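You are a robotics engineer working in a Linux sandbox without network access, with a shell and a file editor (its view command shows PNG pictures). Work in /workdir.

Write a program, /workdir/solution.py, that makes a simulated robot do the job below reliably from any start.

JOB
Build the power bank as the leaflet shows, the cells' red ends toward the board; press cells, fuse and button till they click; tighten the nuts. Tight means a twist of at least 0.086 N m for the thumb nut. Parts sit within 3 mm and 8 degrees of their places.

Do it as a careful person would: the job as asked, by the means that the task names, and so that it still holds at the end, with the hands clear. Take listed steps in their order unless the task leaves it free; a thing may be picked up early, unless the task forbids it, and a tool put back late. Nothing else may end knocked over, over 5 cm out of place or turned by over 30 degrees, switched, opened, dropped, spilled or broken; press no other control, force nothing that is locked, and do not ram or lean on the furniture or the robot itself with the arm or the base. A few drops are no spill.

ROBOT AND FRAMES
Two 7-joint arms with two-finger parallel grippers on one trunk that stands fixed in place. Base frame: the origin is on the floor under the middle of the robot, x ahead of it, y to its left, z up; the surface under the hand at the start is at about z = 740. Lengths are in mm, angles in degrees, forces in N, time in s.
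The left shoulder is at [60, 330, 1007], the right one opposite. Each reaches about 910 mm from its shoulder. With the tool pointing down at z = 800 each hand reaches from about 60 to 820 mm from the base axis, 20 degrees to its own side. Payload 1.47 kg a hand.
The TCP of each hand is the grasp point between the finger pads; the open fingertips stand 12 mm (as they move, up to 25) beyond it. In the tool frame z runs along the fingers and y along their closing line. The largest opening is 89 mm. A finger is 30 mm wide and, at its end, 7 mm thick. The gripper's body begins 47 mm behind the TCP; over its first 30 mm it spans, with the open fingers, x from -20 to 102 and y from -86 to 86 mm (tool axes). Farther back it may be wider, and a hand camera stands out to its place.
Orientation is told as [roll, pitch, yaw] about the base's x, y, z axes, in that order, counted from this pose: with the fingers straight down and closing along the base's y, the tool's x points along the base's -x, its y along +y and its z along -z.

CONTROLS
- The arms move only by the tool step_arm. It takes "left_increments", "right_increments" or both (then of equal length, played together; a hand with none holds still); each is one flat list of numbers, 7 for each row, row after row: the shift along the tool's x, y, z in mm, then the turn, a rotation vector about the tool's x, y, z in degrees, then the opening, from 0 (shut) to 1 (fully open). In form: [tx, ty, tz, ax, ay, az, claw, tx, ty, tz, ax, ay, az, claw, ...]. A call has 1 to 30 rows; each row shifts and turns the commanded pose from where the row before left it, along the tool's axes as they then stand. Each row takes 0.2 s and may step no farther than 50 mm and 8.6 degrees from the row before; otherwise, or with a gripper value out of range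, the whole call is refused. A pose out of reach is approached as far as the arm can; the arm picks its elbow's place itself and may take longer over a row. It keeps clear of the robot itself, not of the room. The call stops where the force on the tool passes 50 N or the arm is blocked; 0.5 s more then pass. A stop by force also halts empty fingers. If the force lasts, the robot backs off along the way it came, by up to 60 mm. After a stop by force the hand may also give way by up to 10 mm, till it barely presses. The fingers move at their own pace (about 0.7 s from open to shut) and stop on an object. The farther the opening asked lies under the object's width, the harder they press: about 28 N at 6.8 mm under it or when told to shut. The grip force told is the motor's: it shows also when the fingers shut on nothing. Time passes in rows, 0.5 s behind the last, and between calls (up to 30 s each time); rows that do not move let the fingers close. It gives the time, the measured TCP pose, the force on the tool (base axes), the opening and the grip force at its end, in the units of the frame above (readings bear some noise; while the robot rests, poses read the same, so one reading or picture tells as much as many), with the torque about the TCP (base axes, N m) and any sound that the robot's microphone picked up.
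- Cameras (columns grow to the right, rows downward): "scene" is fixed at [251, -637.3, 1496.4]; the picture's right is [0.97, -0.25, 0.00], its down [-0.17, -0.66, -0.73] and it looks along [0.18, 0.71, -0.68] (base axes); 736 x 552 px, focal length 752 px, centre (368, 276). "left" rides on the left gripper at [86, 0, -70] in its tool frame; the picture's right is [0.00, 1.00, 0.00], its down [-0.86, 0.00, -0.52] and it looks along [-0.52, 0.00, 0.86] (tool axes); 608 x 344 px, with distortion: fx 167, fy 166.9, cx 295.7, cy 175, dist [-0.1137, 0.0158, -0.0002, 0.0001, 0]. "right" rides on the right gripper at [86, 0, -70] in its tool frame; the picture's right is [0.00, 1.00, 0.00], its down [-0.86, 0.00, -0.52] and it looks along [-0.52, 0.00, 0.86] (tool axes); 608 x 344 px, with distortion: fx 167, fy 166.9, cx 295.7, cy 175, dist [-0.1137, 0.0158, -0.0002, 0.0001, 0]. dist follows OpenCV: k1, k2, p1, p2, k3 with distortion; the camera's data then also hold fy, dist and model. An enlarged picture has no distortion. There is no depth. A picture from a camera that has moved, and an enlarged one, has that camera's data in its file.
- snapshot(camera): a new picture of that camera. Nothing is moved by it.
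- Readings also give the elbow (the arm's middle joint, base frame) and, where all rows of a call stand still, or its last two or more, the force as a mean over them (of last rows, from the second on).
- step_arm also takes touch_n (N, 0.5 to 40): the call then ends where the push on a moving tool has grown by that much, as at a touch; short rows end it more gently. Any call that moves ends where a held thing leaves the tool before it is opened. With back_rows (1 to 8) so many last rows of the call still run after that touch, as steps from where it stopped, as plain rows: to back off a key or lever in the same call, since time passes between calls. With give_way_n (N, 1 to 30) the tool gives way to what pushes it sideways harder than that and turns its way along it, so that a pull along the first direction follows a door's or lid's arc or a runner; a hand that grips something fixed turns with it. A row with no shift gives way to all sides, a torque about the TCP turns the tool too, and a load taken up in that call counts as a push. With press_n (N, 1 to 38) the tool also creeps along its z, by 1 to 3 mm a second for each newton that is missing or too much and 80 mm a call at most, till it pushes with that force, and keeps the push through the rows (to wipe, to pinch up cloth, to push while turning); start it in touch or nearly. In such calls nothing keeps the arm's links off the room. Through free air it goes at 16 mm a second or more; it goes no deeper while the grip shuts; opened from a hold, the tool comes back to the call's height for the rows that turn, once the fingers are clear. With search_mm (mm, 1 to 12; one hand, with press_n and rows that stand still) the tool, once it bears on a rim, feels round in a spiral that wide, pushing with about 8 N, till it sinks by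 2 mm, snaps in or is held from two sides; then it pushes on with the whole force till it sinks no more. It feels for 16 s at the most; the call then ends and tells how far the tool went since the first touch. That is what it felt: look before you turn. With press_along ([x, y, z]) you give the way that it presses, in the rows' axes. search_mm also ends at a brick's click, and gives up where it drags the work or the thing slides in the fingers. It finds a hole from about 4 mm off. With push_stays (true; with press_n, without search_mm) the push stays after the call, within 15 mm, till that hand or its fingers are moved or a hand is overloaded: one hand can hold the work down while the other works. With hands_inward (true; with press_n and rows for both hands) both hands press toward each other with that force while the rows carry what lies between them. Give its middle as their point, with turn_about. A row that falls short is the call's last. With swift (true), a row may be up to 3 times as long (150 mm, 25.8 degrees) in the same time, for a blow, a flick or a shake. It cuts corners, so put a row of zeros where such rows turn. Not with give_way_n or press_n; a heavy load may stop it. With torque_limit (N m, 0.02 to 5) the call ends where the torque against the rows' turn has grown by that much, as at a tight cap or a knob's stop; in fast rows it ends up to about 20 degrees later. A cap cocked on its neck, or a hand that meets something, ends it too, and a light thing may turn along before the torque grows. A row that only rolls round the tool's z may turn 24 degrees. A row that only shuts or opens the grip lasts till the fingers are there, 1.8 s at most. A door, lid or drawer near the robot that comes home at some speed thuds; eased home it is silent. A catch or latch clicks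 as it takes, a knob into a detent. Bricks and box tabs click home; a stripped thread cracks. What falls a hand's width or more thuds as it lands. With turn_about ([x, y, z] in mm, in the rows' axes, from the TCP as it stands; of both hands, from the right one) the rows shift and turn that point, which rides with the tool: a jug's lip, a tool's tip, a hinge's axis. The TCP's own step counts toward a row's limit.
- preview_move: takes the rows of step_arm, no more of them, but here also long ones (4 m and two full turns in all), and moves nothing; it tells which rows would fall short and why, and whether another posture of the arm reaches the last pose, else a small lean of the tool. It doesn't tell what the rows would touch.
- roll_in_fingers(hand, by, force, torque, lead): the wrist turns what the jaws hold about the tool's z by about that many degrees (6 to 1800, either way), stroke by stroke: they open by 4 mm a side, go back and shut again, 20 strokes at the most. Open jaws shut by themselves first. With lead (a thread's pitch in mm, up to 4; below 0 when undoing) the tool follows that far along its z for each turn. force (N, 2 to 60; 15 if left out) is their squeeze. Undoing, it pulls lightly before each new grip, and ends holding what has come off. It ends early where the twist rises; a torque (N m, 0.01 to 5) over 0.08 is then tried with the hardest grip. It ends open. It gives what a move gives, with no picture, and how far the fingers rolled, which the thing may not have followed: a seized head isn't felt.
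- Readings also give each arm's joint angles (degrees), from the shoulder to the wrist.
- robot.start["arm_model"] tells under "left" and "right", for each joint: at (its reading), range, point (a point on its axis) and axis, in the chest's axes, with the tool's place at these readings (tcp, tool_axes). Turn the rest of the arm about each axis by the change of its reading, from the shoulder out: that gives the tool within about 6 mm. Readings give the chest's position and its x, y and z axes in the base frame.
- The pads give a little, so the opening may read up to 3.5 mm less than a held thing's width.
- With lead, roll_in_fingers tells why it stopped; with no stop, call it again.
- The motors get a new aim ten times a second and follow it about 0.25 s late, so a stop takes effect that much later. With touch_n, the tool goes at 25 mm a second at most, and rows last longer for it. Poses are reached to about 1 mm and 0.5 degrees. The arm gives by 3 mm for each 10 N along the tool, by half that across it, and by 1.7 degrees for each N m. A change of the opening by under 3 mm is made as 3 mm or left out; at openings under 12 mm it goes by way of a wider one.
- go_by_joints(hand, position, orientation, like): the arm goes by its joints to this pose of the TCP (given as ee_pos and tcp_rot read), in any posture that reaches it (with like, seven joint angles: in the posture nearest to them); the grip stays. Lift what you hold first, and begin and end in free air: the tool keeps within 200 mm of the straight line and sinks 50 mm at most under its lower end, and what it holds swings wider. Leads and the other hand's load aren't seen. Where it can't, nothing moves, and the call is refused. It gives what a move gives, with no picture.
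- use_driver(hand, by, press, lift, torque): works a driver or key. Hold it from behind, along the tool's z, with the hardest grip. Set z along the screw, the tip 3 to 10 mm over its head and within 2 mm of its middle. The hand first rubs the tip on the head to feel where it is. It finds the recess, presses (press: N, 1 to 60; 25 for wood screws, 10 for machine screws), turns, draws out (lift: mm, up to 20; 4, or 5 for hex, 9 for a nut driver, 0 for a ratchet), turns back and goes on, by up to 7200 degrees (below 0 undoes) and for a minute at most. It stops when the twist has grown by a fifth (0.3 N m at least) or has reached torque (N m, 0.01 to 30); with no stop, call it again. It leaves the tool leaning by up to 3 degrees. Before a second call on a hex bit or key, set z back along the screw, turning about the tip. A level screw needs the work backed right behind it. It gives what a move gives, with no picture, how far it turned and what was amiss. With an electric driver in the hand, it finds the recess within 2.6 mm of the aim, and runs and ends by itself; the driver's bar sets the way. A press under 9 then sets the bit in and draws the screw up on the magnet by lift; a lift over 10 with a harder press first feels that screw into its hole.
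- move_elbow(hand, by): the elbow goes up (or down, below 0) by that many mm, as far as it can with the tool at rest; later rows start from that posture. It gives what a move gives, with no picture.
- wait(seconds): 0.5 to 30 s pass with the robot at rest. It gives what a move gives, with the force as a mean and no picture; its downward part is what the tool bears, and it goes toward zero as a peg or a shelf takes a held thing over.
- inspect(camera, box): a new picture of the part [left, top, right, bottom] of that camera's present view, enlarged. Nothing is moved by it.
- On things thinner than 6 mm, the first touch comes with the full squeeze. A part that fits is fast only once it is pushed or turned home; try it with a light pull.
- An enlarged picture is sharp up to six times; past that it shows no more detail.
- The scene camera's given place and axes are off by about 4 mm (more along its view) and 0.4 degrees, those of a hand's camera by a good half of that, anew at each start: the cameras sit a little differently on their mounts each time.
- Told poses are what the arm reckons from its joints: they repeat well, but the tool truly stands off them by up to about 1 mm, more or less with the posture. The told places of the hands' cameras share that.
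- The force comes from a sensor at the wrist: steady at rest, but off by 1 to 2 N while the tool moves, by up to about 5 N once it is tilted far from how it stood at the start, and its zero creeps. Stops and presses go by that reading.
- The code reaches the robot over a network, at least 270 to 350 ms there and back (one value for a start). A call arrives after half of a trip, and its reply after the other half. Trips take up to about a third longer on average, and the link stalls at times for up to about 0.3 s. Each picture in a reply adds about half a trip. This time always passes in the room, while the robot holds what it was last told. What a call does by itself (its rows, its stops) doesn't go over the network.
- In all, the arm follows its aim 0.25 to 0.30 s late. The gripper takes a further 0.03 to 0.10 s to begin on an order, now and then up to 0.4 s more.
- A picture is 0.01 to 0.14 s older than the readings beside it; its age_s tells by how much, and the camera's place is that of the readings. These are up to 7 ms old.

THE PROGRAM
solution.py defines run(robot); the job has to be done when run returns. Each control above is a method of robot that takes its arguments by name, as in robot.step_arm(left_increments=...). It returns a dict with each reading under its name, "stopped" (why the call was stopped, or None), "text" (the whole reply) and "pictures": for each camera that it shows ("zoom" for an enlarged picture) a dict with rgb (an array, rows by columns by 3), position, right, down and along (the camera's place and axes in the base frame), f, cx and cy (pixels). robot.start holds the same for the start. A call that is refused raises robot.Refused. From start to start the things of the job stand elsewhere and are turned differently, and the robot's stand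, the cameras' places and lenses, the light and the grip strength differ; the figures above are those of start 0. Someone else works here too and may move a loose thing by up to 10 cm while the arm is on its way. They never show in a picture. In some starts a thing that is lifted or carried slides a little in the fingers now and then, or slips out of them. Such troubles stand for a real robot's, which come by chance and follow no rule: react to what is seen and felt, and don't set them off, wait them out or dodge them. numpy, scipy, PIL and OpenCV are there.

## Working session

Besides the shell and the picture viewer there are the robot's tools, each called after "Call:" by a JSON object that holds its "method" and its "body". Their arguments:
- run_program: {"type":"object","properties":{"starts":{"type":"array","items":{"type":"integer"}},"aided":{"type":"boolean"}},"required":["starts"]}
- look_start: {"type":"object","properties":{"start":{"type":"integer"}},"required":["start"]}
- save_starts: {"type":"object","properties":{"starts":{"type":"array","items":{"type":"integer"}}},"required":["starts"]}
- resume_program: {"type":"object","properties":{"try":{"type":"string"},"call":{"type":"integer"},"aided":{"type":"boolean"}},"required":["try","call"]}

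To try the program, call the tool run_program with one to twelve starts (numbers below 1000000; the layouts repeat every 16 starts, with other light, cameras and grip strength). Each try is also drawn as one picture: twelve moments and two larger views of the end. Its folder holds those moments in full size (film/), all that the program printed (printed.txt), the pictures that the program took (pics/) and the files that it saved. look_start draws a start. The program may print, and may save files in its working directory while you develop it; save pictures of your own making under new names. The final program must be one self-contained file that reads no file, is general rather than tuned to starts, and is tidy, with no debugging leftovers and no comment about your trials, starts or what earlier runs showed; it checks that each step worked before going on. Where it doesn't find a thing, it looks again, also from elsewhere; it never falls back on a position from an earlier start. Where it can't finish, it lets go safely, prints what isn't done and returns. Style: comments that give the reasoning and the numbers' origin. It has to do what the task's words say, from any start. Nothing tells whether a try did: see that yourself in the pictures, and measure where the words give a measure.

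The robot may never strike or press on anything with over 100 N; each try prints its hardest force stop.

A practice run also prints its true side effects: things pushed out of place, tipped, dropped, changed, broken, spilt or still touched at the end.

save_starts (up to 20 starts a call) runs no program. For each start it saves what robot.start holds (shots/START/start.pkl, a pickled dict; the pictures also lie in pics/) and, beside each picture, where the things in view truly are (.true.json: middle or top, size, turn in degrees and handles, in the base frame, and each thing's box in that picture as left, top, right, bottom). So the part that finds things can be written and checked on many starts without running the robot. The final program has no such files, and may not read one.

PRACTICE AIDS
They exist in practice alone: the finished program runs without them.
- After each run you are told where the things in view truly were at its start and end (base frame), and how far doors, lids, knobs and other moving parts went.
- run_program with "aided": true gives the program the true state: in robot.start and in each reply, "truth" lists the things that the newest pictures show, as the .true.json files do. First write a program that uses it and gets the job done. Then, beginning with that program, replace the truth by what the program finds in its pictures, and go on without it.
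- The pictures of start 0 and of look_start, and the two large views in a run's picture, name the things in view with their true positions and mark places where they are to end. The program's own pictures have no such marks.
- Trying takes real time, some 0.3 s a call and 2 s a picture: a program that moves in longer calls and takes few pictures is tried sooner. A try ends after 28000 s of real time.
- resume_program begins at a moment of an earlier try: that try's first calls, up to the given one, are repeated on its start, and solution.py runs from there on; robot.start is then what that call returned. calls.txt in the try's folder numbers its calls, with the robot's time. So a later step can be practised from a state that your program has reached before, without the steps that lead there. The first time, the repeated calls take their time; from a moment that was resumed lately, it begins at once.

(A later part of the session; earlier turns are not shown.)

```bash
cd /workdir; cat sol/04_arm.py; cat t32.py
```

```text
# ---------------------------------------------------------------- arms and their cameras

OPEN = 88.7
WRIST = 247            # from the TCP back to the wrist, by the arm's model
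NEAREST, FARTHEST = 275, 704  # the wrist's range from the shoulder, a little within what the arm can do
SHY = 215              # how far it stays from the other arm's pedestal
CARRY_Z = TABLE_Z + 60  # nothing of the kit stands higher than 53 mm


def between(start, goal, step):
    """Poses along the straight way, at most this far and 8 degrees apart."""
    way = np.concatenate([goal[:3, 3] - start[:3, 3], rotation_vector(goal[:3, :3] @ start[:3, :3].T)])
    count = int(np.ceil(max(np.linalg.norm(way[:3]) / step, np.linalg.norm(way[3:]) / 8, 1e-6)))
    return [nudged(start, way * (i + 1) / count) for i in range(count)]


def backed(T, distance):
    """The tool drawn back along its fingers."""
    return T @ at(z=-distance)


def raised(T, distance):
    return at(z=distance) @ T


class Eye:
    """A hand's camera."""

    def __init__(self, arm):
        self.arm, self.lens = arm, arm.robot.start["pictures"][arm.hand]
        self.mount = inverse(arm.tool) @ camera_pose(self.lens)
        self.correction, self.table_colour = np.eye(4), None

    def look(self, points):
        """An enlarged view that holds these points."""
        arm, lens = self.arm, self.lens
        q = carry(inverse(arm.tool @ self.mount), points)
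        flat = q[:, :2] / np.maximum(q[:, 2:], 20)
        square = np.minimum((flat ** 2).sum(1, keepdims=True), 4)
        uv = [lens["cx"], lens["cy"]] + lens["f"] * flat * (1 + lens["dist"][0] * square + lens["dist"][1] * square ** 2)
        size = np.array(lens["rgb"].shape[1::-1], float)
        low, high = np.clip(uv.min(0), 0, size), np.clip(uv.max(0), 0, size)
        half = size * np.clip(((high - low) / size).max(), 1 / 6, 1) / 2  # sharp up to six times
        middle = np.clip((low + high) / 2, half, size - half)
        box = [float(v) for v in (*(middle - half), *(middle + half))]
        picture = arm.robot.inspect(camera=arm.hand, box=box)["pictures"]["zoom"]
        return View(picture, self, camera_pose(picture) @ inverse(self.mount), arm.opening)


@dataclass
class Held:
    model: Model
    pose: np.ndarray  # in the tool's frame


class Arm:
    """One arm. Each has its own idea of the case's and the table's place, as its told poses are off by a millimetre."""

    def __init__(self, robot, hand):
        self.robot, self.hand, self.side = robot, hand, 1 if hand == "left" else -1
        self.shoulder = np.array([60.0, 330.0 * self.side, 1007.0])
        self.clicked = False  # stays set till the next part is put in
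        self.read(robot.start)
        self.aim, self.asked = self.tool, OPEN  # the commanded pose and opening
        self.eye, self.held, self.case = Eye(self), None, None
        self.table_z, self.parked = TABLE_Z, False

    def read(self, reply):
        axes = Rotation.from_euler("xyz", reply[self.hand + "_tcp_rot"], degrees=True).as_matrix() @ DOWN
        self.tool = pose(reply[self.hand + "_ee_pos"], axes)
        self.opening, self.joints = reply[self.hand + "_gripper_width"], reply[self.hand + "_joint angles"]
        self.clicked |= any(sound in reply["text"].partition("heard")[2] for sound in ("snap", "click"))

    def wrist(self, T):
        return T[:3, 3] - WRIST * T[:3, 2] - self.shoulder

    def roll(self, T):
        """The last joint's angle at this pose, with the elbow straight up."""
        return wrap(self.side * (tool_yaw(T) - bearing(self.wrist(T))) - 180)

    def shortfall(self, T):
        """The level shift that would bring the wrist within its range."""
        wrist = self.wrist(T)
        flat, farthest = wrist[:2], np.sqrt(max(FARTHEST ** 2 - wrist[2] ** 2, 0))
        allowed = unit(flat) * np.clip(np.linalg.norm(flat), NEAREST, farthest)
        beside = allowed + [0, 2 * self.shoulder[1]]
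        return np.append(allowed + unit(beside) * max(0.0, SHY - np.linalg.norm(beside)) - flat, 0).round(1)

    def strain(self, T):
        """How awkward the pose is: about 0 to 1, or infinite where the arm should not go."""
        roll, reach = abs(self.roll(T)), np.linalg.norm(self.wrist(T))
        # Near the last joint's limit of 175 degrees the elbow swings out to spare it: far, unless the arm is stretched.
        if roll > (172 if reach > 600 else 150) or self.shortfall(T).any() or T[1, 3] * self.side < -330:
            return np.inf
        return (roll / 200) ** 2 + (roll > 150) + ((reach - 480) / 400) ** 2

    def follow(self, path, **options):
        """Moves through these poses. Tells whether a touch (touch_n) ended the move."""
        self.parked = False
        for first in range(0, len(path), 30):
            poses, rows = [self.aim] + path[first:first + 30], []
            for step in (inverse(a) @ b for a, b in zip(poses, poses[1:])):
                rows += [float(v) for v in (*step[:3, 3], *rotation_vector(step[:3, :3]), self.asked / OPEN)]
            reply = self.robot.step_arm(**{self.hand + "_increments": rows}, **options)
            self.read(reply)
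            why, self.aim = reply["stopped"], self.tool
            if why and "as much as was asked" in why:
                return True
            if self.held and self.opening < 1:
                raise Dropped(carry(self.tool, self.held.pose[:3, 3]))
            if why and "search_mm" not in options:
                raise Setback(f"the {self.hand} arm stopped: {why}")
            miss = self.tool[:3, 3] - poses[-1][:3, 3]
            if "press_n" not in options and np.linalg.norm(miss) > 12:
                raise Setback(f"the {self.hand} arm fell short")
            if "press_n" not in options and np.linalg.norm(miss) < 2.5:
                # The reading has its jitter and the commanded pose its drift: the truth lies between.
                self.aim = nudged(poses[-1], np.append(miss, rotation_vector(self.tool[:3, :3] @ poses[-1][:3, :3].T)) / 2)
        return False

    def move(self, goal, step=40):
        self.follow(between(self.aim, goal, step))

    def feel(self, goal, near):
        """Goes toward goal along the fingers, slowly over the last `near` mm; gives how much of the way was left."""
        # The arm runs on for a third of a second after a touch, and each millimetre adds 3 N.
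        turn_in = backed(goal, near)
        path = between(self.aim, turn_in, 5) if self.left(goal) > near + 0.5 else [backed(goal, self.left(goal) - 0.5)]
        touched = self.follow(path + between(path[-1], goal, 1.2), touch_n=3)
        return self.left(goal) if touched else 0.0

    def left(self, goal):
        return float((goal[:3, 3] - self.tool[:3, 3]) @ goal[:3, 2])

    def press(self, force, path=None, **options):
        """Pushes along the fingers. The loaded arm bends away from its shoulder, so the push is aimed a little back."""
        way = self.aim[:3, 2] - 0.12 * unit(self.wrist(self.aim) * [1, 1, 0]) * (path is None)
        self.follow(path or [self.aim] * 2, press_n=force, press_along=(self.aim[:3, :3].T @ unit(way)).tolist(), **options)

    def grip(self, opening):
        self.asked = min(opening, OPEN)
        if opening:
            self.held = None
        self.follow([self.aim])

    def lowest(self, T):
        """The height of the fingertips, or of what they hold, with the tool at T."""
        points = [(x, 0, fingertip(0)) for x in (-15, 15)]
        if self.held:
            points += list(carry(self.held.pose, self.held.model.corners))
        return carry(T, points)[:, 2].min()

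    def above(self, T, z=CARRY_Z):
        return raised(T, max(0.0, z - self.lowest(T)))

    def rise(self):
        if self.lowest(self.aim) < CARRY_Z - 5:
            self.move(self.above(self.aim), 25)

    def glide(self, goal):
        """Goes to goal in an arc, turning the way that the last joint has room for, and comes to rest."""
        start = self.aim
        swing = wrap(tool_yaw(goal) - tool_yaw(start))
        room = bearing(self.wrist(goal)) - bearing(self.wrist(start)) + self.side * (self.roll(goal) - self.joints[6])
        swing += 360 * round((room - swing) / 360)
        lean = rotation_vector(start[:3, :3].T @ turn(z=-swing) @ goal[:3, :3])
        shift = goal[:3, 3] - start[:3, 3]
        count = np.ceil(max(np.linalg.norm(shift * [1, 1, 2]) / 40, (abs(swing) + np.linalg.norm(lean)) / 8, 1))
        keep_out = min(300, *(np.hypot(*self.wrist(T)[:2]) for T in (start, goal)))
        path = []
        for t in np.arange(1, count + 1) / count:
            high = t * t if shift[2] < 0 else t * (2 - t)  # stay high for as long as possible
            T = pose(start[:3, 3] + shift * [t, t, high], turn(z=swing * t) @ start[:3, :3] @ turn(*lean * t))
            wrist = self.wrist(T)[:2]
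            T[:2, 3] += unit(wrist) * max(0.0, keep_out - np.linalg.norm(wrist))
            path += between(path[-1] if path else start, T, 48)
        self.follow(path + [goal])

    def untwist(self):
        """While the upper arm stands upright, the first and third joints are in line and drift against each other,
        which costs reach. In that same posture they can be set back without the hand straying far."""
        self.glide(tool_at(460, self.shoulder[1], 980, 180))
        with suppress(self.robot.Refused):
            self.read(self.robot.go_by_joints(hand=self.hand, position=self.aim[:3, 3].tolist(),
                                              orientation=[0, 0, 180], like=[0, 0, 0, 115, 0, 65, 0]))
            self.aim = self.tool

    def travel(self, goal, opening=None):
        """Goes to goal over everything on the bench."""
        self.rise()
        self.asked = self.asked if opening is None else min(opening, OPEN)
        if abs(self.joints[2]) > 55 and span(goal[:3, 3], self.aim[:3, 3]) > 30:
            self.untwist()
        self.glide(goal)

    def park(self):
        """Beside the robot and high up, out of the other arm's way."""
        if not self.parked:
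            self.travel(tool_at(300, 500 * self.side, 1000, 180 + 35 * self.side))
            self.parked = True


from off import *
for run in ('31:28','31:29','31:33','31:36'):
    r=Run(run); job=r.job(60); print(run); last={}
    for i,rep in enumerate(r.R):
        for h in('left','right'):
            if h+'_ee_pos' in rep: last[h]=pose(rep[h+'_ee_pos'],Rotation.from_euler('xyz',rep[h+'_tcp_rot'],degrees=True).as_matrix()@DOWN)
        if i in r.hands and 'zoom' in rep.get('pictures',{}) and (i<100 and i>75 or i<20):
            h=r.hands[i]; eye=job.arms[h=='left'].eye; T=camera_pose(rep['pictures']['zoom'])@inverse(eye.mount)
            print('  ',i,h[0],np.round(six(inverse(last[h])@T),2),'yaw %.0f'%tool_yaw(T), [k for k in rep if k not in('text','pictures','truth')][:3] if i<4 else '')
    for a in job.arms: print('  mount',a.hand,np.round(six(a.eye.mount),2),'corr',np.round(six(a.eye.correction),2))
```

```bash
cd /workdir; cat sol/05_kit.py sol/06_bench.py
```

```text
# ---------------------------------------------------------------- the kit and the leaflet

@dataclass
class Rest:
    """A way in which a part can lie: the axis that is up, the one along its length, and its size from above."""
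    up: np.ndarray
    along: np.ndarray
    length: float
    width: float
    round: bool = False
    ground: str = "table"  # what it most likely lies on

    def axes(self, yaw):
        return turn(z=yaw) @ frame(self.along, self.up).T


@dataclass
class Grip:
    """A way to hold a part: to seat it, to turn it upright by way of the other hand, or just to shift it."""
    use: str
    up: np.ndarray      # the part's axis that points at the hand
    across: np.ndarray  # the one along which the fingers close
    width: float
    middles: tuple      # where the fingers' middle may lie along across x up, the best first
    tips: tuple         # where their tips may lie along up, the best first
    then: "Grip" = None  # how the other hand takes over a part that is turned
    aside: float = 0.0  # where the middle of the width lies along across
    cost: float = 0.0   # for being less sure than others

    def holds(self):
        """The tool's poses in the part's frame, each with a cost."""
        side = np.cross(self.across, self.up)
        for middle in self.middles:
            for rank, tip in enumerate(self.tips):
                place = middle * side + (tip + fingertip(self.width)) * self.up + self.aside * self.across
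                for x in (side, -side):
                    if self.then is None or x @ self.then.up < 0:  # the other hand comes from the side without a camera
                        cost = self.cost + (abs(middle) - abs(self.middles[0])) / 20 + rank * 0.3
                        yield pose(place, frame(x, -self.up)), cost


@dataclass(eq=False)
class Kind:
    name: str
    model: Model
    tint: str
    rests: list
    grips: list
    turns: int          # how many turns about z leave it the same
    slack: float        # a part that stops higher than this over its seat has missed its guides
    forces: tuple = ()  # pushes to try, one after the other, till it clicks
    axis: np.ndarray = None  # if it is round about one
    stand: float = 0.0       # how high over the table its stand holds it upright

    def shown(self, T):
        """The model of what can be seen of it when it is left to itself at T."""
        return SLOTTED_PLATE if self.model is PLATE and T[2, 2] > 0.9 else self.model

    def symmetries(self):
        return [at(yaw=360 * i / self.turns) for i in range(self.turns)]

    def upright(self, T):
        """A lying round part looks the same however it is rolled: the roll that its rests and grips reckon with."""
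        if self.axis is None or abs(T[2, :3] @ self.axis) > 0.7:
            return T
        along = T[:3, :3] @ self.axis
        return pose(T[:3, 3], frame(along, UP - along[2] * along) @ frame(self.axis, X if self.axis[2] else UP).T)

    def level(self, T):
        """The nearest pose in which it lies flat."""
        T = self.upright(T)
        up = T[:3, np.abs(T[2, :3]).argmax()]
        return pose(T[:3, 3], swivel(up * np.sign(up[2]), UP) @ T[:3, :3])

    def foot(self, T):
        return carry(T, self.model.corners)[:, 2].min()


def swivel(a, b):
    """The least rotation that takes direction a to b."""
    normal = np.cross(a, b)
    return turn(*unit(normal) * np.degrees(np.arctan2(np.linalg.norm(normal), a @ b)))


def both_ways(*distances):
    return (0, *distances, *(-d for d in distances))


def plate_kind(tip):
    seat = Grip("seat", UP, Y, 3.1, (0,), (tip,))
    return Kind("contact plate", PLATE, "green", [Rest(UP, X, 49, 5, ground="wood"), Rest(Y, X, 49, 24)],
                [seat, Grip("turn", Y, X, 49, (-11,), (-0.8,), seat), Grip("shift", Y, X, 49, both_ways(10, 20), (-0.8,)),
                 Grip("shift", Y, UP, 24, both_ways(10, 20, 30), (-0.8,))], 2, 3.0, stand=3.0)


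# A finger is 30 mm wide. To be turned, a part is held so that it sticks out beside the fingers
# by 5 to 9 mm, and the other hand takes it 1.5 mm less deep than that. A round part that has
# fallen upside down is turned twice: first onto its side, then upright.
PLATES = plate_kind(5.5)
END_PLATE = plate_kind(8.5)  # the fingers don't fit between the case's corner posts, so they stay over its rim
CELLS = Kind("cell", CELL, "blue", [Rest(UP, X, 60, 18)],
             [Grip("seat", UP, Y, CELL_D, both_ways(6, 12), (-2.8, -1.4)),
              Grip("shift", UP, Y, CELL_D, (18, -18, 26, -26), (-2.8, -1.4)),
              Grip("shift", UP, X, 64.8, both_ways(10), (-3, 0))], 1, 4.0, (14, 22, 30, 36), X)
CLAMPS = Kind("cell clamp", CLAMP, "grey", [Rest(UP, X, 49, 14)],
              [Grip("seat", UP, Y, 14, both_ways(5), (-2.2,)),
               Grip("shift", UP, Y, 14, both_ways(12, 20, 28), (-2.2, 0)),
               Grip("shift", UP, X, 49, both_ways(8, 15), (-2.2, 0))], 2, 2.5)
BOARDS = Kind("circuit board", BOARD, "green", [Rest(UP, X, 46, 46)],
              [Grip("seat", UP, X, 16, (4,), (5.5,)),  # by the switch, clear of the fuse's holder
               Grip("shift", UP, X, 16, (12, 18), (5.5,)), Grip("shift", UP, Y, 30, both_ways(8, 14), (5.5,), aside=7),
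               Grip("shift", UP, X, 21.7, (-24, -28), (5.5,), aside=1)], 1, 2.0)
FUSE_SEAT = Grip("seat", UP, X, 19, (11,), (0.5,))  # the fingers stand aside, clear of the case's wall
FUSES = Kind("fuse", FUSE, "orange", [Rest(Y, X, 19, 11)],
             [FUSE_SEAT, Grip("turn", Y, X, 19, (-16,), (-1.8,), FUSE_SEAT),
              Grip("shift", Y, X, 19, both_ways(8, 14), (-1.8,)), Grip("shift", Y, X, 19, both_ways(8, 14), (0,), cost=2),
              # Askew by more than this, the pads meet its blades and flick it away.
              *(Grip("shift", Y, turn(y=angle) @ X, 20.7, both_ways(8), (-1.8,), cost=1.2) for angle in (-15, 15))],
             2, 8.0, (22, 28, 34))
CAP_SEAT = Grip("seat", UP, Y, 13, (0,), (1,))
CAPS = Kind("button cap", CAP, "red", [Rest(X, UP, 16, 13), Rest(UP, X, 13, 13, True)],
            [CAP_SEAT, Grip("shift", UP, Y, 13, both_ways(6, 11), (1,)),
             Grip("turn", X, Y, 13, (15.5,), (-4, -2), CAP_SEAT), Grip("shift", X, Y, 13, both_ways(8, 15), (-4, -2)),
             Grip("shift", X, UP, 16, both_ways(8, 14), (-4, 1)),
             Grip("turn", -UP, Y, 13, (13.5,), (-4, 0), Grip("shift", X, UP, 16, (0,), (2.8,))),
             Grip("shift", -UP, Y, 13, both_ways(6), (-4, 1))], 24, 2.8, (10, 16, 24), UP)
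COVERS = Kind("cover", COVER, "clear", [Rest(UP, X, 224, 56)],
              [Grip("seat", UP, Y, 56, both_ways(15, 30), (-1.5,))], 1, 2.5, stand=14.0)
NUTS = Kind("thumb nut", NUT, "brass", [Rest(UP, X, 16, 16, True), Rest(X, UP, 11, 16)],
            [Grip("seat", UP, Y, 15.8, (0,), (-2.5, 0)), Grip("shift", UP, Y, 15.8, (6, -6, 11, -11), (-2.5, 2)),
             Grip("turn", X, Y, 15.8, (14.8,), (-4.5, -2), Grip("shift", UP, Y, 15.8, (0,), (1.6,))),
             Grip("shift", X, Y, 15.8, both_ways(8, 14), (-4.5, -2)), Grip("shift", X, UP, 11, both_ways(8, 14), (-4.5, 0)),
             Grip("turn", -UP, Y, 15.8, (13.5,), (-4,), Grip("shift", X, UP, 11, (0,), (2.8,))),
             Grip("shift", -UP, Y, 15.8, both_ways(6), (-4, -1))], 24, 5.2, axis=UP)  # its thread starts 4 mm over its seat

BOARD_SEAT = at(0, BOARD_Y, BOARD_Z + 1, -90)
# The fuse's holder lies outside of the pegs that bear the board. So under a push the board tips about the line
# along two pegs' shoulders (this frame's y axis), till a corner meets the floor.
BOARD_HINGE, BOARD_TIP = at(11.6, -76.2, BOARD_Z, -25.9), 11
COVER_TOP = RIM + 5
STUD = Model([rod(0, 0, 4, (COVER_TOP - 3, STUD_TOP), "brass", rounding=(0, 1))], 0.5)


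@dataclass(eq=False)
class Step:
    kind: Kind
    seat: np.ndarray        # the part's pose in the case
    lowest_tip: float = 0.0  # where the fingers must let it drop, how far down they may go
    widest: float = np.inf   # how far from the case's middle line the fingers may stand without meeting its wall
    inset: float = 0.0       # how far toward the case's -x the shut fingers push on it, to clear the wall


# The leaflet's order. It leaves free whether the fuse or the cap comes first.
STEPS = [*(Step(PLATES, at(0, y, FLOOR + 12)) for y in PLATE_Y[:2]),
         Step(END_PLATE, at(0, PLATE_Y[2], FLOOR + 12), RIM + 0.3),
         *(Step(CELLS, at(x, y, FLOOR + CELL_D / 2, -90), RIM + 0.5) for y in BAY_Y for x in BAY_X),
         *(Step(CLAMPS, at(0, y, CELL_TOP + 3.7)) for y in BAY_Y),
         Step(BOARDS, BOARD_SEAT),
         Step(FUSES, BOARD_SEAT @ at(0.95, 17.1, 8.8 + 5.2), widest=12, inset=3),
         Step(CAPS, BOARD_SEAT @ at(0, 0, 13 + 8)),
         Step(COVERS, at(0, 0, RIM + 2.5, -90)),
         *(Step(NUTS, at(x, y, COVER_TOP + 5.5)) for x, y in STUDS)]


# ---------------------------------------------------------------- finding and measuring parts

def sightings(kind, views, low, high, table_z, step, least):
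    """Places that look like such a part from above, best first: (score, pose, rest)."""
    found = []
    for rest in kind.rests:
        heights = kind.model.corners @ rest.up
        plan = Plan(views, low, high, table_z + 0.75 * np.ptp(heights), step, kind.tint)
        pattern = blot(kind.tint, rest.ground, rest.length, rest.width, rest.round)
        for score, point, yaw in plan.match(pattern, least, max(12, rest.length / 2)):
            found.append((score, pose((*point[:2], table_z - heights.min()), rest.axes(yaw)), rest))
    return sorted(found, key=lambda f: -f[0])


def on_sight_line(T, view, rises):
    return [pose(view.slide(T[:3, 3], T[2, 3] + rise), T[:3, :3]) for rise in rises]


def recognise(kind, T, rest, views):
    """Fits a sighting in the first of the views, trying each way round and each height that it might lie at."""
    model, options, views = kind.shown(T), [], [view.bare() for view in views]
    spin = 0 if rest.round else 12 if rest.length < 100 else 3
    along = frame(T[:3, :3] @ rest.along, UP)
    # The plan tells the direction of a long part only, and never which end is which.
    for yaw in [0] if rest.round else range(0, 360, 180 if rest.length > 1.6 * rest.width else 90 if rest.length > 20 else 30):
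        guess = pose(T[:3, 3], turn(z=yaw) @ T[:3, :3])
        for reach, step, width, some in ((6, 1.5, 1.5, views[:1]), (3, 1, 1.0, views[:1]), (2, 0.7, 0.8, views)):
            guess, _ = search(model, around(guess, (reach + rest.length / 25, reach, 0, 0, 0, spin * reach / 6),
                                            (step, step, 1, 1, 1, max(spin, 1) * step / 6), along), some, width)
            rises = np.arange(0, 52, 1.5) + T[2, 3] - guess[2, 3]
            guess, score = search(model, on_sight_line(guess, views[0], rises), views, width)
        options.append((score, guess))
    return max(options, key=lambda o: o[0])[1]


def measure(kind, T, views, table_z):
    """Fits a part that lies near T, flat or leaning on something, in views from several places."""
    model = kind.shown(T)
    tilts = [0 if abs(T[2, i]) > 0.7 or (kind.axis is not None and kind.axis[i]) else 27 for i in range(3)]
    leaning, _ = search(model, around(T, (0, 0, 0, *tilts), (1, 1, 1, 4.5, 4.5, 4.5), T[:3, :3]), views, 1.2)
    leaning, _ = search(model, around(leaning, (2, 2, 3, *np.sign(tilts) * 3), (1, 1, 1, 3, 3, 3), T[:3, :3]), views, 0.8)
    leaning = refine(model, leaning, views, (2, 2, 2, 4, 4, 4))
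    flat = refine(model, kind.level(T), views, (2, 2, 2, 0.1, 0.1, 4))
    fits = [(leaning.match - 0.08, leaning), (flat.match, flat)]
    # Most likely it lies on the table, whose height was felt, or on its stand.
    sink = kind.foot(flat.pose) - table_z - (kind.stand if T[2, 2] > 0.9 else 0)
    if abs(sink) < 10:
        lying, = on_sight_line(flat.pose, views[0], [-sink])
        lying, _ = search(model, around(lying, (1.5, 1.5, 0, 0, 0, 0), (0.5,) * 6), views, 0.6)
        lying = refine(model, lying, views, (2, 2, 0.25, 0.1, 0.1, 4))
        fits.append((lying.match + 0.1, lying))
    fit = max(fits, key=lambda f: f[0])[1]
    way_round = {CAPS: hole_down, NUTS: collar_down, COVERS: hole_ahead}.get(kind)
    fit.pose = kind.upright(way_round(fit.pose, views) if way_round else fit.pose)
    return fit


def parts_near(kind, point, views, table_z):
    """Fits of what looks like such a part in any of the views, the likeliest and nearest first."""
    reach, step = (130, 2) if kind is COVERS else (85, 1)
    found = [(score - span(T[:3, 3], point) / 100, T, rest, view) for view in views
             for score, T, rest in sightings(kind, [view], point[:2] - reach, point[:2] + reach, table_z, step, 0.35)[:6]]
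    found.sort(key=lambda f: -f[0])
    for _ in range(4):
        same = [span(f[1][:3, 3], found[0][1][:3, 3]) < 10 for f in found]
        rivals = {id(rest): (T, rest, view) for (_, T, rest, view), near in zip(found[::-1], same[::-1]) if near}
        found = [f for f, near in zip(found, same) if not near]
        fits = [measure(kind, recognise(kind, T, rest, sorted(views, key=lambda v: v is not view)), views, table_z)
                for T, rest, view in rivals.values()]
        if fits:
            yield max(fits, key=lambda fit: fit.match)


def near_seat(kind, seat, views, table_z):
    """The fit of a part that may stand in this seat, though not yet home."""
    half = kind.slack / 2
    T, _ = search(kind.shown(seat), around(raised(seat, half), (2, 2, half + 1, 0, 0, 0), (0.7,) * 6), views, 0.8)
    return measure(kind, T, views, table_z)


def hole_down(T, views):
    """The cap's pose with its hole at -z. Only that dark spot tells its ends apart."""
    facing = [T[:3, 2] @ unit(view.camera[:3, 3] - T[:3, 3]) for view in views]
    best = np.abs(facing).argmax()
    end, view = np.sign(facing[best]), views[best]
    if abs(facing[best]) < 0.25:
        return T
    spot, face = (np.median(sample(view.rgb[..., 0], view.project(carry(T, rod(0, 0, d, (0, 0)).corners(8 * end)))))
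                  for d in (2, 8))
    note("cap end", facing, spot, face)  # dev
    return T if (spot < 0.8 * face) == (end < 0) else T @ pose(axes=turn(x=180))


def collar_down(T, views):
    """A standing nut's pose with its collar at -z. Upside down, the collar's flank shows as a dark arc on its face."""
    if abs(T[2, 2]) < 0.7:
        return T
    upright, over = sorted((T, T @ pose(axes=turn(x=180))), key=lambda P: -P[2, 2])
    view = min(views, key=lambda v: unit(v.camera[:3, 3] - T[:3, 3])[2])  # the most slanting one
    angles = np.radians(bearing(view.camera[:3, 3] - T[:3, 3]) + np.arange(-50, 51, 5))
    arc = T[:3, 3] + 5 * np.column_stack([np.cos(angles), np.sin(angles), 0 * angles])
    light = np.array([sample(view.rgb[..., 0], view.project(arc + z * UP)).mean() for z in np.arange(3, 8.6, 0.5)])
    dip = min(light[i] / min(light[:i].max(), light[i + 1:].max()) for i in range(1, len(light) - 1))
    note("collar", dip)  # dev
    return over if dip < 0.8 else upright


def hole_ahead(T, views):
    """The cover's pose with the button's hole at +x: there its tint is missing in every view."""
    def tinted(P):
        ring = carry(P, rod(-BOARD_Y, 0, 8, (0, 0)).corners(0))
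        return max(sample(view.tint("clear"), view.project(ring)).mean() for view in views)
    return min((T, T @ at(yaw=180)), key=tinted)


def spill(kind, T, views, tint):
    """How much of this colour lies just outside of the part's outline, on each of its sides."""
    outlines = [Outline(kind.shown(T), T, view) for view in views]
    sides = np.concatenate([o.sides for o in outlines])
    outside = np.concatenate([sample(o.view.tint(tint), o.uv + 2 * o.scale * o.normal) for o in outlines])
    return [outside[sides == side].mean() for side in range(6) if (sides == side).sum() >= 5] or [1.0]


def over_case(case, point, margin=0):
    return bool((np.abs(carry(inverse(case), point)[:2]) < np.add((28, 112), margin)).all())


def genuine(kind, fit, views, table_z, built):
    """Whether a fit is the loose part itself, and not a piece of something else of its colour."""
    T = fit.pose
    if fit.match < 0.35 or colour_share(kind, T, views) < 0.4:
        return False
    if any(model.contains(carry(inverse(P) @ T, kind.model.points * 0.7)).mean() > 0.12 for model, P in built):
        return False
    if over_case(built[0][1], T[:3, 3], 10):  # all else that is there is known, but may share the part's colour
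        return fit.match > 0.45 and kind.foot(T) > table_z + JIG_TOP - 2
    if max(spill(kind, T, views, kind.tint)) > 0.5:
        return False
    if kind is CLAMPS:  # the bars of the cover's stand look alike through the cover
        return min(spill(kind, T, views, "clear")) < 0.5 or kind.foot(T) > table_z + COVERS.stand
    if kind.model is PLATE and fit.match < 0.65:  # a piece of the circuit board looks like a plate
        board = next(parts_near(BOARDS, T[:3, 3], views, table_z), None)
        return board is None or board.match < 0.35 or span(board.pose[:3, 3], T[:3, 3]) > 30
    return True


def colour_share(kind, T, views):
    """How much of the part's outline is filled with its colour, in the view with the least glare."""
    masks = [silhouette(kind.model, T, view) for view in views]
    return max(float(view.tint(kind.tint)[mask].sum()) / max(mask.sum(), 1) for view, mask in zip(views, masks))


# ---------------------------------------------------------------- the bench

def square(middle, half):
    return np.array(middle) + [(x, y, 0) for x in (-half, half) for y in (-half, half)]


class Bench:
    """What views from high up tell: the table's edges, the leaflet's foot, free places and likely parts."""
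    LOW, HIGH = (160, -400), (860, 400)  # all that the arms reach in front of the robot

    def __init__(self, views):
        self.views, self.leads = views, {}
        self.plan = plan = Plan(views, self.LOW, self.HIGH, TABLE_Z, 2)
        table = cv2.medianBlur((plan.layer("table") > 0.5).astype(np.uint8), 3)
        self.room = cv2.distanceTransform(table, cv2.DIST_L2, 3) * plan.step
        count, labels, stats, _ = cv2.connectedComponentsWithStats((self.room > 6).astype(np.uint8))
        if count < 2:
            raise Stuck("the table is not in view")
        areas = stats[1:, cv2.CC_STAT_AREA]
        wide = np.isin(labels, 1 + np.flatnonzero(areas > 0.1 * areas.max())).astype(np.uint8)
        self.top = cv2.fillConvexPoly(np.zeros(table.shape, np.float32), cv2.convexHull(cv2.findNonZero(wide)), 1)
        self.last_x = self.LOW[0] + plan.step * (len(table) - table[::-1].argmax(0))  # where the table is last seen

    def case_guess(self):
        """The case is the long grey thing on a wooden jig."""
        pattern = [Patch("grey", 1, 216, 50), Patch("grey", -1, 224, 56, border=8), Patch("wood", 0.5, 224, 56, border=6)]
        found = Plan(self.views, self.LOW, self.HIGH, TABLE_Z + 20, 3).match(pattern, 0.9, 250)
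        return at(*found[0][1][:2], TABLE_Z, found[0][2] - 90) if found else None

    def leaflet_foot(self, case):
        ys = self.LOW[1] + self.plan.step * np.arange(len(self.last_x))
        return np.percentile(self.last_x[np.abs(ys - case[1, 3]) < 200], 10)

    def on_table(self, points):
        return self.plan.read(self.top, points) > 0.5

    def leads_for(self, kind):
        """Where such parts seem to lie. The list is kept, so that a lead is followed only once."""
        if kind.name not in self.leads:
            found = []
            for _, T, _ in sightings(kind, self.views, self.LOW, self.HIGH, TABLE_Z, 2, 0.45):
                if self.on_table(square(T[:3, 3], 8)).any() and all(span(T[:3, 3], p) > 15 for p in found):
                    found.append(T[:3, 3])
            if kind.model is PLATE:  # they share their colour with the circuit board
                found.sort(key=lambda p: any(span(p, board) < 38 for board in self.leads_for(BOARDS)[:1]))
            self.leads[kind.name] = found
        return self.leads[kind.name]


class Relief:
    """How high things stand round a part, told from their colours in a view from above."""
    HEIGHTS = {"table": 0, "wood": 7.2, "black": 8, "brass": 12, "orange": 12, "red": 20, "blue": 20, "clear": 20, "green": 28}
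    UNKNOWN = 40

    def __init__(self, view, kind, T, bench, table_z, built):
        self.plan = plan = Plan([view], T[:2, 3] - 90, T[:2, 3] + 90, table_z, 1)
        shares = np.array([plan.layer(t) for t in self.HEIGHTS] + [np.full(plan.known.shape, 0.4)])
        heights = np.array([*self.HEIGHTS.values(), self.UNKNOWN], np.float32)[shares.argmax(0)]
        places = np.stack(np.meshgrid(*(np.arange(n) + low for n, low in zip(heights.shape, plan.low)), indexing="ij"), -1)
        heights[~bench.on_table(places) | ~plan.known] = 0
        itself = cv2.dilate(silhouette(kind.model, T, view).astype(np.uint8), np.ones((5, 5), np.uint8))
        heights[sample(itself, plan.pixels[0]) > 0] = 0
        heights = cv2.morphologyEx(heights, cv2.MORPH_OPEN, np.ones((3, 3), np.uint8))  # blended colours along edges
        broad = cv2.morphologyEx(heights, cv2.MORPH_OPEN, np.ones((9, 9), np.uint8))
        heights[(heights == self.UNKNOWN) & (broad < self.UNKNOWN)] = 12  # screw heads and highlights
        # The power bank is known better from its models than from its colours.
        solids = [carry(P, np.vstack([s.corners(s.bottom), s.corners(s.top)])) for model, P in built for s in model.solids]
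        for corners in sorted(solids, key=lambda c: c[:, 2].max()):
            hull = cv2.convexHull(np.round((corners[:, :2] - plan.low)[:, ::-1] * 16).astype(np.int32))
            cv2.fillConvexPoly(heights, hull, float(corners[:, 2].max() - table_z), shift=4)
        self.heights = heights + table_z

    def overlap(self, points):
        """How many of these points lie under the surface of something."""
        rows, columns = np.clip(np.round(points[:, :2] - self.plan.low).astype(int), 0, len(self.heights) - 2).T
        heights = self.heights[rows, columns]
        return int(((heights > points[:, 2]) & (heights > self.plan.z + 1)).sum())


@cache
def finger_soles(width, opening, margin):
    """Points, 1.5 mm apart, on the undersides of the fingers and on the way that they close along."""
    points, inner = [], width / 2 + 1
    for rise, thickness in ((0, 7.5), (4, 9.5), (8, 12), (13, 16), (30, 40)):
        outer = opening / 2 + thickness + margin
        ys = np.linspace(inner, outer, int((outer - inner) / 1.5) + 2)
        points += [(x, side * y, fingertip(width) - rise)
                   for x in np.linspace(-15 - margin, 15 + margin, 21) for y in ys for side in (-1, 1)]
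        inner = outer
    return np.array(points)
```

```bash
cd /workdir; sed -n 1,330p sol/07_job.py
```

```text
# ---------------------------------------------------------------- the job

# The outermost points of the gripper and its camera, in the tool's frame.
HAND = np.array([(x, side * y, z) for x, y, z in ((108, 28, -47), (20, 86, -47), (-20, 86, -47), (15, 22, 25), (-15, 22, 25))
                 for side in (-1, 1)], float)


@dataclass
class Grasp:
    cost: float
    arm: Arm
    grip: Grip
    tool: np.ndarray
    opening: float
    part: np.ndarray  # the part's pose, out of its symmetric ones, that the grip refers to


def squared(pose_in_hand, grip):
    """A part's pose between the pads once they have centred and aligned it."""
    across = pose_in_hand[:3, :3] @ grip.across
    return pose(pose_in_hand[:3, 3] * [1, 0, 1], swivel(across, Y * np.sign(across[1])) @ pose_in_hand[:3, :3])


class Job:
    def __init__(self, robot):
        self.arms = [Arm(robot, "right"), Arm(robot, "left")]
        self.robot, self.done, self.surveys = robot, [], 0
        self.bench, self.leaflet_x = None, np.inf
        self.hints = []   # places to look at first for the present step's part
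        self.failed = []  # grasps that came to nothing
        self.laid = []    # places where parts were set down
        self.fast = set()  # steps whose part has clicked or come tight

    def other(self, arm):
        return self.arms[arm is self.arms[0]]

    def intrusion(self, T):
        """How far the hand comes too near to the leaflet, which leans back by 31 degrees from its foot."""
        points = carry(T, HAND)
        return max(0.0, (points[:, 0] - (self.leaflet_x - 8 + 0.55 * (points[:, 2] - TABLE_Z))).max())

    def strain(self, arm, T):
        return np.inf if self.intrusion(T) else arm.strain(T)

    def go(self, arm, goal, opening=None):
        self.other(arm).park()
        arm.travel(goal, opening)

    def built(self, arm, but=None):
        """The models of what has been put together so far, with their poses."""
        things = [(CASE, arm.case)] + [(step.kind.model, arm.case @ step.seat) for step in self.done]
        return [thing for thing in things if thing[0] is not but]

    # ------------------------------------------------------------ getting to know the place

    def survey(self):
        """Maps the bench from high up; each time from another place, as glare and shadows depend on it."""
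        x, views = (500, 400, 590)[self.surveys % 3], []
        self.surveys += 1
        for arm in self.arms:
            arm.rise()
        for arm in sorted(self.arms, key=lambda a: a.parked):
            arm.travel(tool_at(x, 200 * arm.side, 1040, 90 * arm.side), OPEN)
        for arm in self.arms:
            own = [arm.eye.look([(a, b * arm.side, TABLE_Z) for a in xs for b in ys])
                   for xs in ((160, 520), (500, 860)) for ys in ((-10, 200), (190, 400))]
            if arm.eye.table_colour is None:
                arm.eye.table_colour = table_colour(own)
            views += own
        self.bench = Bench(views)

    def find_kit(self):
        for _ in range(3):
            self.survey()
            case = self.bench.case_guess()
            if case is not None:
                self.leaflet_x = self.bench.leaflet_foot(case)
                note("case", case[:3, 3], "leaflet", self.leaflet_x)  # dev
                for arm in self.arms:
                    case = self.calibrate(arm, case)
                return
        raise Stuck("the case was not found")

    def calibrate(self, arm, case):
        """Corrects the arm's camera from four sides of the case, and feels how high the case's rim is."""
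        views = []
        for roll, height in ((-120, 165), (-40, 95), (40, 165), (120, 95))[::1 if arm.joints[6] < 0 else -1]:
            heading = bearing(case[:3, 3] - arm.shoulder)
            self.go(arm, tool_at(*case[:2, 3], TABLE_Z + height, heading + arm.side * (roll + 180)), OPEN)
            views.append(arm.eye.look(square(carry(case, (0, 0, 20)), 60)))
        fits = [[find_case(case @ at(yaw=yaw), view, 9) for view in views] for yaw in (0, 180)]
        fits = max(fits, key=lambda both: sum(fit.match for fit in both))  # which end is the board's
        middle = np.mean([fit.pose[:3, 3] for fit in fits], 0)
        case = at(*middle[:2], TABLE_Z, bearing(sum(fit.pose[:3, 0] for fit in fits)))
        note("cal fits", [round(f.match, 2) for f in fits], case[:3, 3], bearing(case[:3, 0]))  # dev
        rim = carry(case, (-26.5, 24, RIM + fingertip(0)))
        touch = min((tool_at(*rim, bearing(case[:3, 0]) + yaw) for yaw in (0, 180)), key=arm.strain)
        arm.travel(arm.above(touch), 0)
        if not arm.feel(raised(touch, -5), 11):
            raise Stuck("the case is not where it was seen")
        arm.table_z = TABLE_Z + arm.tool[2, 3] - rim[2]
        arm.rise()
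        arm.case = calibrate(arm.eye, views, raised(case, arm.table_z - TABLE_Z))
        note("calibrated", arm.hand, arm.table_z, six(arm.eye.correction), six(arm.case))  # dev
        return case

    # ------------------------------------------------------------ finding a part and a way to grip it

    def look_down(self, kind, point, arms):
        """Two views: one from straight above, for the room round a part, and one from aside, for depth and free of glare."""
        height, half = (190, 125) if kind is COVERS else (115, 62)
        options = []
        for arm, yaw, short in product(arms, range(0, 360, 15), (0, 40, 80)):
            over = tool_at(*point[:2], TABLE_Z + height, yaw)
            T = at(*(-short * unit(arm.wrist(over) * [1, 1, 0]))) @ over @ at(x=-86)  # the camera rides 86 mm aside
            cost = self.strain(arm, T) + 0.3 * arm.parked + 3 * arm.shortfall(over).any() + short / 20
            for rank, aside in enumerate((at(x=86), at(30, 85), at(30, -85))):
                options.append((cost + self.strain(arm, T @ aside) + 0.2 * ((rank - self.surveys + 1) % 3), arm, T, aside))
        cost, arm, T, aside = min(options, key=lambda o: o[0])
        views = []
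        for goal in (T, T @ aside) if cost < np.inf else ():
            self.go(arm, goal, OPEN)
            views.append(arm.eye.look(square((*point[:2], TABLE_Z), half)))
        return arm, views

    def spot(self, step, point, arms):
        """Looks for a loose part near the point; gives the arm that saw it, its pose and the views, or None."""
        kind = step.kind
        arm, views = self.look_down(kind, point, arms)
        built, seat = self.built(arm), arm.case @ step.seat
        seen = [view.behind(built) for view in views]
        fits = parts_near(kind, point, seen, arm.table_z)
        if seen and span(point, seat[:3, 3]) < 25:
            fits = sorted([near_seat(kind, seat, seen, arm.table_z), *fits],
                          key=lambda fit: span(fit.pose[:3, 3], point) / 100 - fit.match)
        for fit in fits:
            for view in seen: note("spot", kind.name, six(fit.pose), fit.match, view=view, fits=[(kind.shown(fit.pose), fit.pose)])  # dev
            if fit.pose[0, 3] < self.leaflet_x - 5 and genuine(kind, fit, seen, arm.table_z, built):
                return arm, fit.pose, views
        return None

    def locate(self, step):
        """Follows the hints and then the map's leads; when they run out, maps the bench anew."""
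        case, last = self.arms[0].case, None
        for fresh in range(4):
            if fresh:
                self.survey()
            leads = self.bench.leads_for(step.kind)
            leads[:] = sorted((p for p in leads if p[0] < self.leaflet_x - 5), key=lambda p: over_case(case, p, 6))
            if last is not None and leads:  # most likely it is the one nearest to where it was missed
                leads.insert(0, leads.pop(int(np.argmin([span(p, last) for p in leads[:4]]))))
            if last is not None and over_case(case, last, 20):  # the map shows little of what has fallen in there
                self.hints = [last]
            for _ in range(len(self.hints) + min(len(leads), 5)):
                point = self.hints.pop() if self.hints else leads.pop(0)
                found = self.spot(step, point, self.arms)
                if found:
                    leads[:] = [p for p in leads if span(p, found[1][:3, 3]) > 15]
                    return found
                last = point if last is None else last
                if not fresh:
                    break
        raise Stuck(f"no {step.kind.name} was found")

    def seat_strain(self, arm, step, hold):
        """The least strain with which a part that is held so goes into its seat, and its turn there."""
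        tools = [(step.seat @ S @ hold, S) for S in step.kind.symmetries()]
        return min(((self.strain(arm, arm.case @ T) if abs(T[0, 3]) < step.widest else np.inf, S) for T, S in tools),
                   key=lambda o: o[0])

    def grasps(self, step, T, arms):
        """All grasps that the arms can do on a part at T, with their costs, obstacles aside."""
        kind = step.kind
        for grip in kind.grips:
            parts = [T @ S for S in kind.symmetries()]
            upward = [P[2, :3] @ grip.up for P in parts]
            parts = [P for P, up in zip(parts, upward) if up > max(0.75, max(upward) - 1e-3 - (1 - max(upward)) * (grip.up[2] > 0))]
            for arm in arms if parts else []:
                for hold, cost in grip.holds():
                    if grip.use == "seat":
                        cost += self.seat_strain(arm, step, hold)[0]
                    elif grip.then and grip.then.use == "seat":
                        cost += min(self.seat_strain(self.other(arm), step, h)[0] for h, _ in grip.then.holds())
                    # Any grip will do to shift a part to where a better one can be had.
                    use = "shift" if cost == np.inf else grip.use
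                    cost = (0.5 if cost == np.inf else cost) + 4 * (use == "shift")
                    for P in parts:
                        tool, lean = self.leaning(arm, P, hold, grip.width)
                        total = cost + self.strain(arm, tool) + lean
                        if total < np.inf and (use == "shift" or not lean):
                            yield Grasp(total, arm, replace(grip, use=use), tool, 0, P)

    def leaning(self, arm, part, hold, width):
        """The tool's pose, and a cost. Out of an upright tool's range, or near the leaflet, it leans about the part:
        straight back, or better about the closing line, which keeps both pads level."""
        tool, tip = part @ hold, fingertip(width)
        shift = arm.shortfall(tool) - 2 * self.intrusion(tool) * X  # the wrist gives way twice as far as the hand
        pivot = at(x=np.clip(inverse(hold)[0, 3], -13, 13), z=tip)
        corners = [(x, y, tip) for x in (-15, 15) for y in (-width / 2 - 10, width / 2 + 10)]
        options = [(tool, 0.0)]
        for way in (unit(shift), tool[:3, 0] * np.sign(tool[:3, 0] @ shift)) if shift.any() else ():
            least = np.degrees(shift @ shift / (way @ shift + 1e-9) / (WRIST + tip))
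            for angle in np.arange(min(least, 25) + 0.5, 24, 2):
                leant = nudged(tool @ pivot, np.array([0, 0, 0, *(angle * unit(np.cross(UP, way)))])) @ inverse(pivot)
                leant = raised(leant, max(0.0, arm.table_z + 0.2 - carry(leant, corners)[:, 2].min()))
                if self.strain(arm, leant) < np.inf:
                    lost, askew = (leant @ pivot - tool @ pivot)[2, 3], np.degrees(abs(leant[2, 1] - tool[2, 1]))
                    options.append((leant, 0.1 + angle / 20 + lost + askew / 2))
                    break
        return min(options, key=lambda o: self.strain(arm, o[0]) + o[1])

    def plan(self, step, T, relief, arms, present):
        """The best grasp that leaves the fingers clear of what lies round the part."""
        best = None
        for grasp in sorted(self.grasps(step, T, arms), key=lambda g: g.cost):
            if best and grasp.cost > best.cost:
                break
            grasp.cost += 0.6 * (grasp.arm is not present)
            tried = [old.opening for old in self.failed
                     if span(old.tool[:3, 3], grasp.tool[:3, 3]) < 5 and abs(old.tool[:3, 0] @ grasp.tool[:3, 0]) > 0.97]
            for gap, tight in ((4.5, 0), (2.8, 0.4), (1.6, 1.0)):
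                opening = max(grasp.grip.width + 2 * gap, 12.5)  # narrower openings are reached by way of a wide one
                hits, near = (relief.overlap(carry(grasp.tool, finger_soles(grasp.grip.width, opening, margin)))
                              for margin in (0, 2))
                cost = grasp.cost + tight + min(near, 20) / 25 + (5 + hits / 10 if hits > 3 else hits / 2)
                cost += sum(6 if opening > old - 1 else 2 for old in tried)  # narrower fingers may yet get by
                if best is None or cost < best.cost:
                    best = replace(grasp, cost=cost, opening=opening)
        if best is None:
            raise Setback("it lies so that no hand can take it")
        note("plan", best.arm.hand, best.grip.use, best.cost, best.opening, best.tool[:3, 3], tool_yaw(best.tool), relief=(relief, best))  # dev
        return best

    def aim_at(self, step, arm, T, views):
        """Brings a hand over the part that was seen at T. Gives the grasp, measured from three places at least."""
        def best_grasp(arms):
            return self.plan(step, T, Relief(views[0], kind, T, self.bench, arm.table_z, self.built(arm)), arms, arm)

        kind = step.kind
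        grasp = best_grasp(self.arms)
        if grasp.arm is not arm:
            arm, T, views = self.spot(step, T[:3, 3], [grasp.arm]) or (grasp.arm, T, views)
            grasp = best_grasp([arm])
        for _ in range(3):
            hover = self.hover(arm, grasp.tool)
            self.go(arm, hover, grasp.opening)
            views = views[:2] + [arm.eye.look(np.vstack([carry(T, kind.model.corners), square(T[:3, 3], 30)]))]
            seen = [view.behind(self.built(arm)) for view in views]
            T = measure(kind, T, seen, arm.table_z).pose
            # The told poses differ a little from posture to posture, and the part may just have been moved:
            # so the last view has the last word.
            fit = refine(kind.shown(T), T, seen[-1:], (1, 1, 0.05, 0.05, 0.05, 0.3))
            note("measure", six(T), six(fit.pose), fit.match, colour_share(kind, fit.pose, seen[-1:]), view=seen[-1], fits=[(kind.shown(T), fit.pose)])  # dev
            if fit.match < 0.25 or (fit.match < 0.6 and colour_share(kind, fit.pose, seen[-1:]) < 0.3):
                raise Setback("it is no longer where it was")
            T = fit.pose
            grasp = best_grasp([arm])
            off = inverse(hover) @ self.hover(arm, grasp.tool)
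            if span(off[:3, 3], (0, 0)) < 13 and np.linalg.norm(rotation_vector(off[:3, :3])) < 32:
                break
        return grasp

    @staticmethod
    def hover(arm, tool):
        return backed(tool, max(CARRY_Z - arm.lowest(tool), 35) / -tool[2, 2])

    # ------------------------------------------------------------ handling a part

    def take(self, kind, grasp):
        arm = grasp.arm
        if abs(grasp.opening - arm.asked) > 0.1:
            arm.grip(OPEN if abs(grasp.opening - arm.asked) < 3.2 and grasp.opening > 60 else grasp.opening + 8)
            arm.grip(grasp.opening)
        way = arm.left(grasp.tool)
        arm.follow(between(arm.aim, backed(grasp.tool, way - 4), 10))
        left = arm.feel(grasp.tool, 4)
        self.failed.append(grasp)
        if left > 1.8:
            raise Setback("the fingers met something on the way down")
        if left:
            arm.move(backed(arm.tool, 1.0))
        self.close(arm, kind, grasp.grip, grasp.part)
        self.failed.pop()
        arm.move(self.hover(arm, arm.aim), 20)

    @staticmethod
    def close(arm, kind, grip, T):
        arm.grip(0)
        # The pads give a little, and a part that is only shifted may turn between them.
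        if not grip.width - min(7 if grip.use == "shift" else 3.5, grip.width / 2) < arm.opening < grip.width + 2:
            arm.grip(max(grip.width, arm.opening) + 9)
            raise Setback("the fingers did not close on it as they should")
        arm.held = Held(kind.model, squared(inverse(arm.tool) @ T, grip))

    def set_down(self, arm, step):
        """Lays the held part on a free place, turned so that a hand can go on with it from there."""
        kind, plan = step.kind, self.bench.plan
        flat = kind.level(pose(arm.aim[:3, 3], swivel(arm.aim[:3, 2], -UP) @ arm.aim[:3, :3]) @ arm.held.pose)
        flat[2, 3] += arm.table_z - kind.foot(flat)
        places = np.array([plan.place(*index) for index in np.argwhere(self.bench.room[::5, ::5] > 22) * 5])
        half = max(np.ptp(kind.model.corners[:, 0]) / 2 - 8, 0)
        used = sum(np.linalg.norm(places - place, axis=1) < 50 for place in self.laid[-3:])  # the map doesn't show those
        options = []
        for yaw in range(0, 360, 20):
            along = half * (turn(z=yaw) @ flat[:3, 0])
            room = np.min([plan.read(self.bench.room, places + t * along) for t in (-1, 0, 1)], 0)
            merit = np.minimum(room, 45) - np.hypot(places[:, 0] - 430, places[:, 1]) / 20 - 100 * used
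            options += [(merit[i], pose((*places[i, :2], flat[2, 3]), turn(z=yaw) @ flat[:3, :3])) for i in merit.argsort()[-12:]]
        places = [T for _, T in sorted(options, key=lambda o: -o[0]) if self.strain(arm, T @ inverse(arm.held.pose)) < 1]
        if not places:
            raise Stuck(f"there is no free place for the {kind.name}")
        T = next((T for T in places if any(g.grip.use != "shift" and g.cost < 1.5 for g in self.grasps(step, T, self.arms))),
                 places[0])
        tool = T @ inverse(arm.held.pose)
        note("set down", six(T))  # dev
        self.go(arm, self.hover(arm, tool))
        arm.feel(backed(tool, -3), 12)
        arm.grip(max(arm.opening + 8, 12.5))
        arm.move(self.hover(arm, arm.aim), 20)
        self.hints = [T[:3, 3]]
        self.laid.append(T[:3, 3])

    def hand_over(self, giver, step, grip):
        """Gives a part a quarter turn: the hands meet at a right angle, each leaning by 45 degrees."""
        kind, taker, side = step.kind, self.other(giver), giver.side
        x = giver.case[0, 3]
        place = np.array([x + (75 if x < 480 else -75), 0, TABLE_Z + 120])  # beside the case, in case it should fall
        part = pose(place, frame((0, side, -1), (0, -side, -1)) @ giver.held.pose[:3, :3])
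        giver.travel(part @ inverse(giver.held.pose))
        part = giver.tool @ giver.held.pose
```

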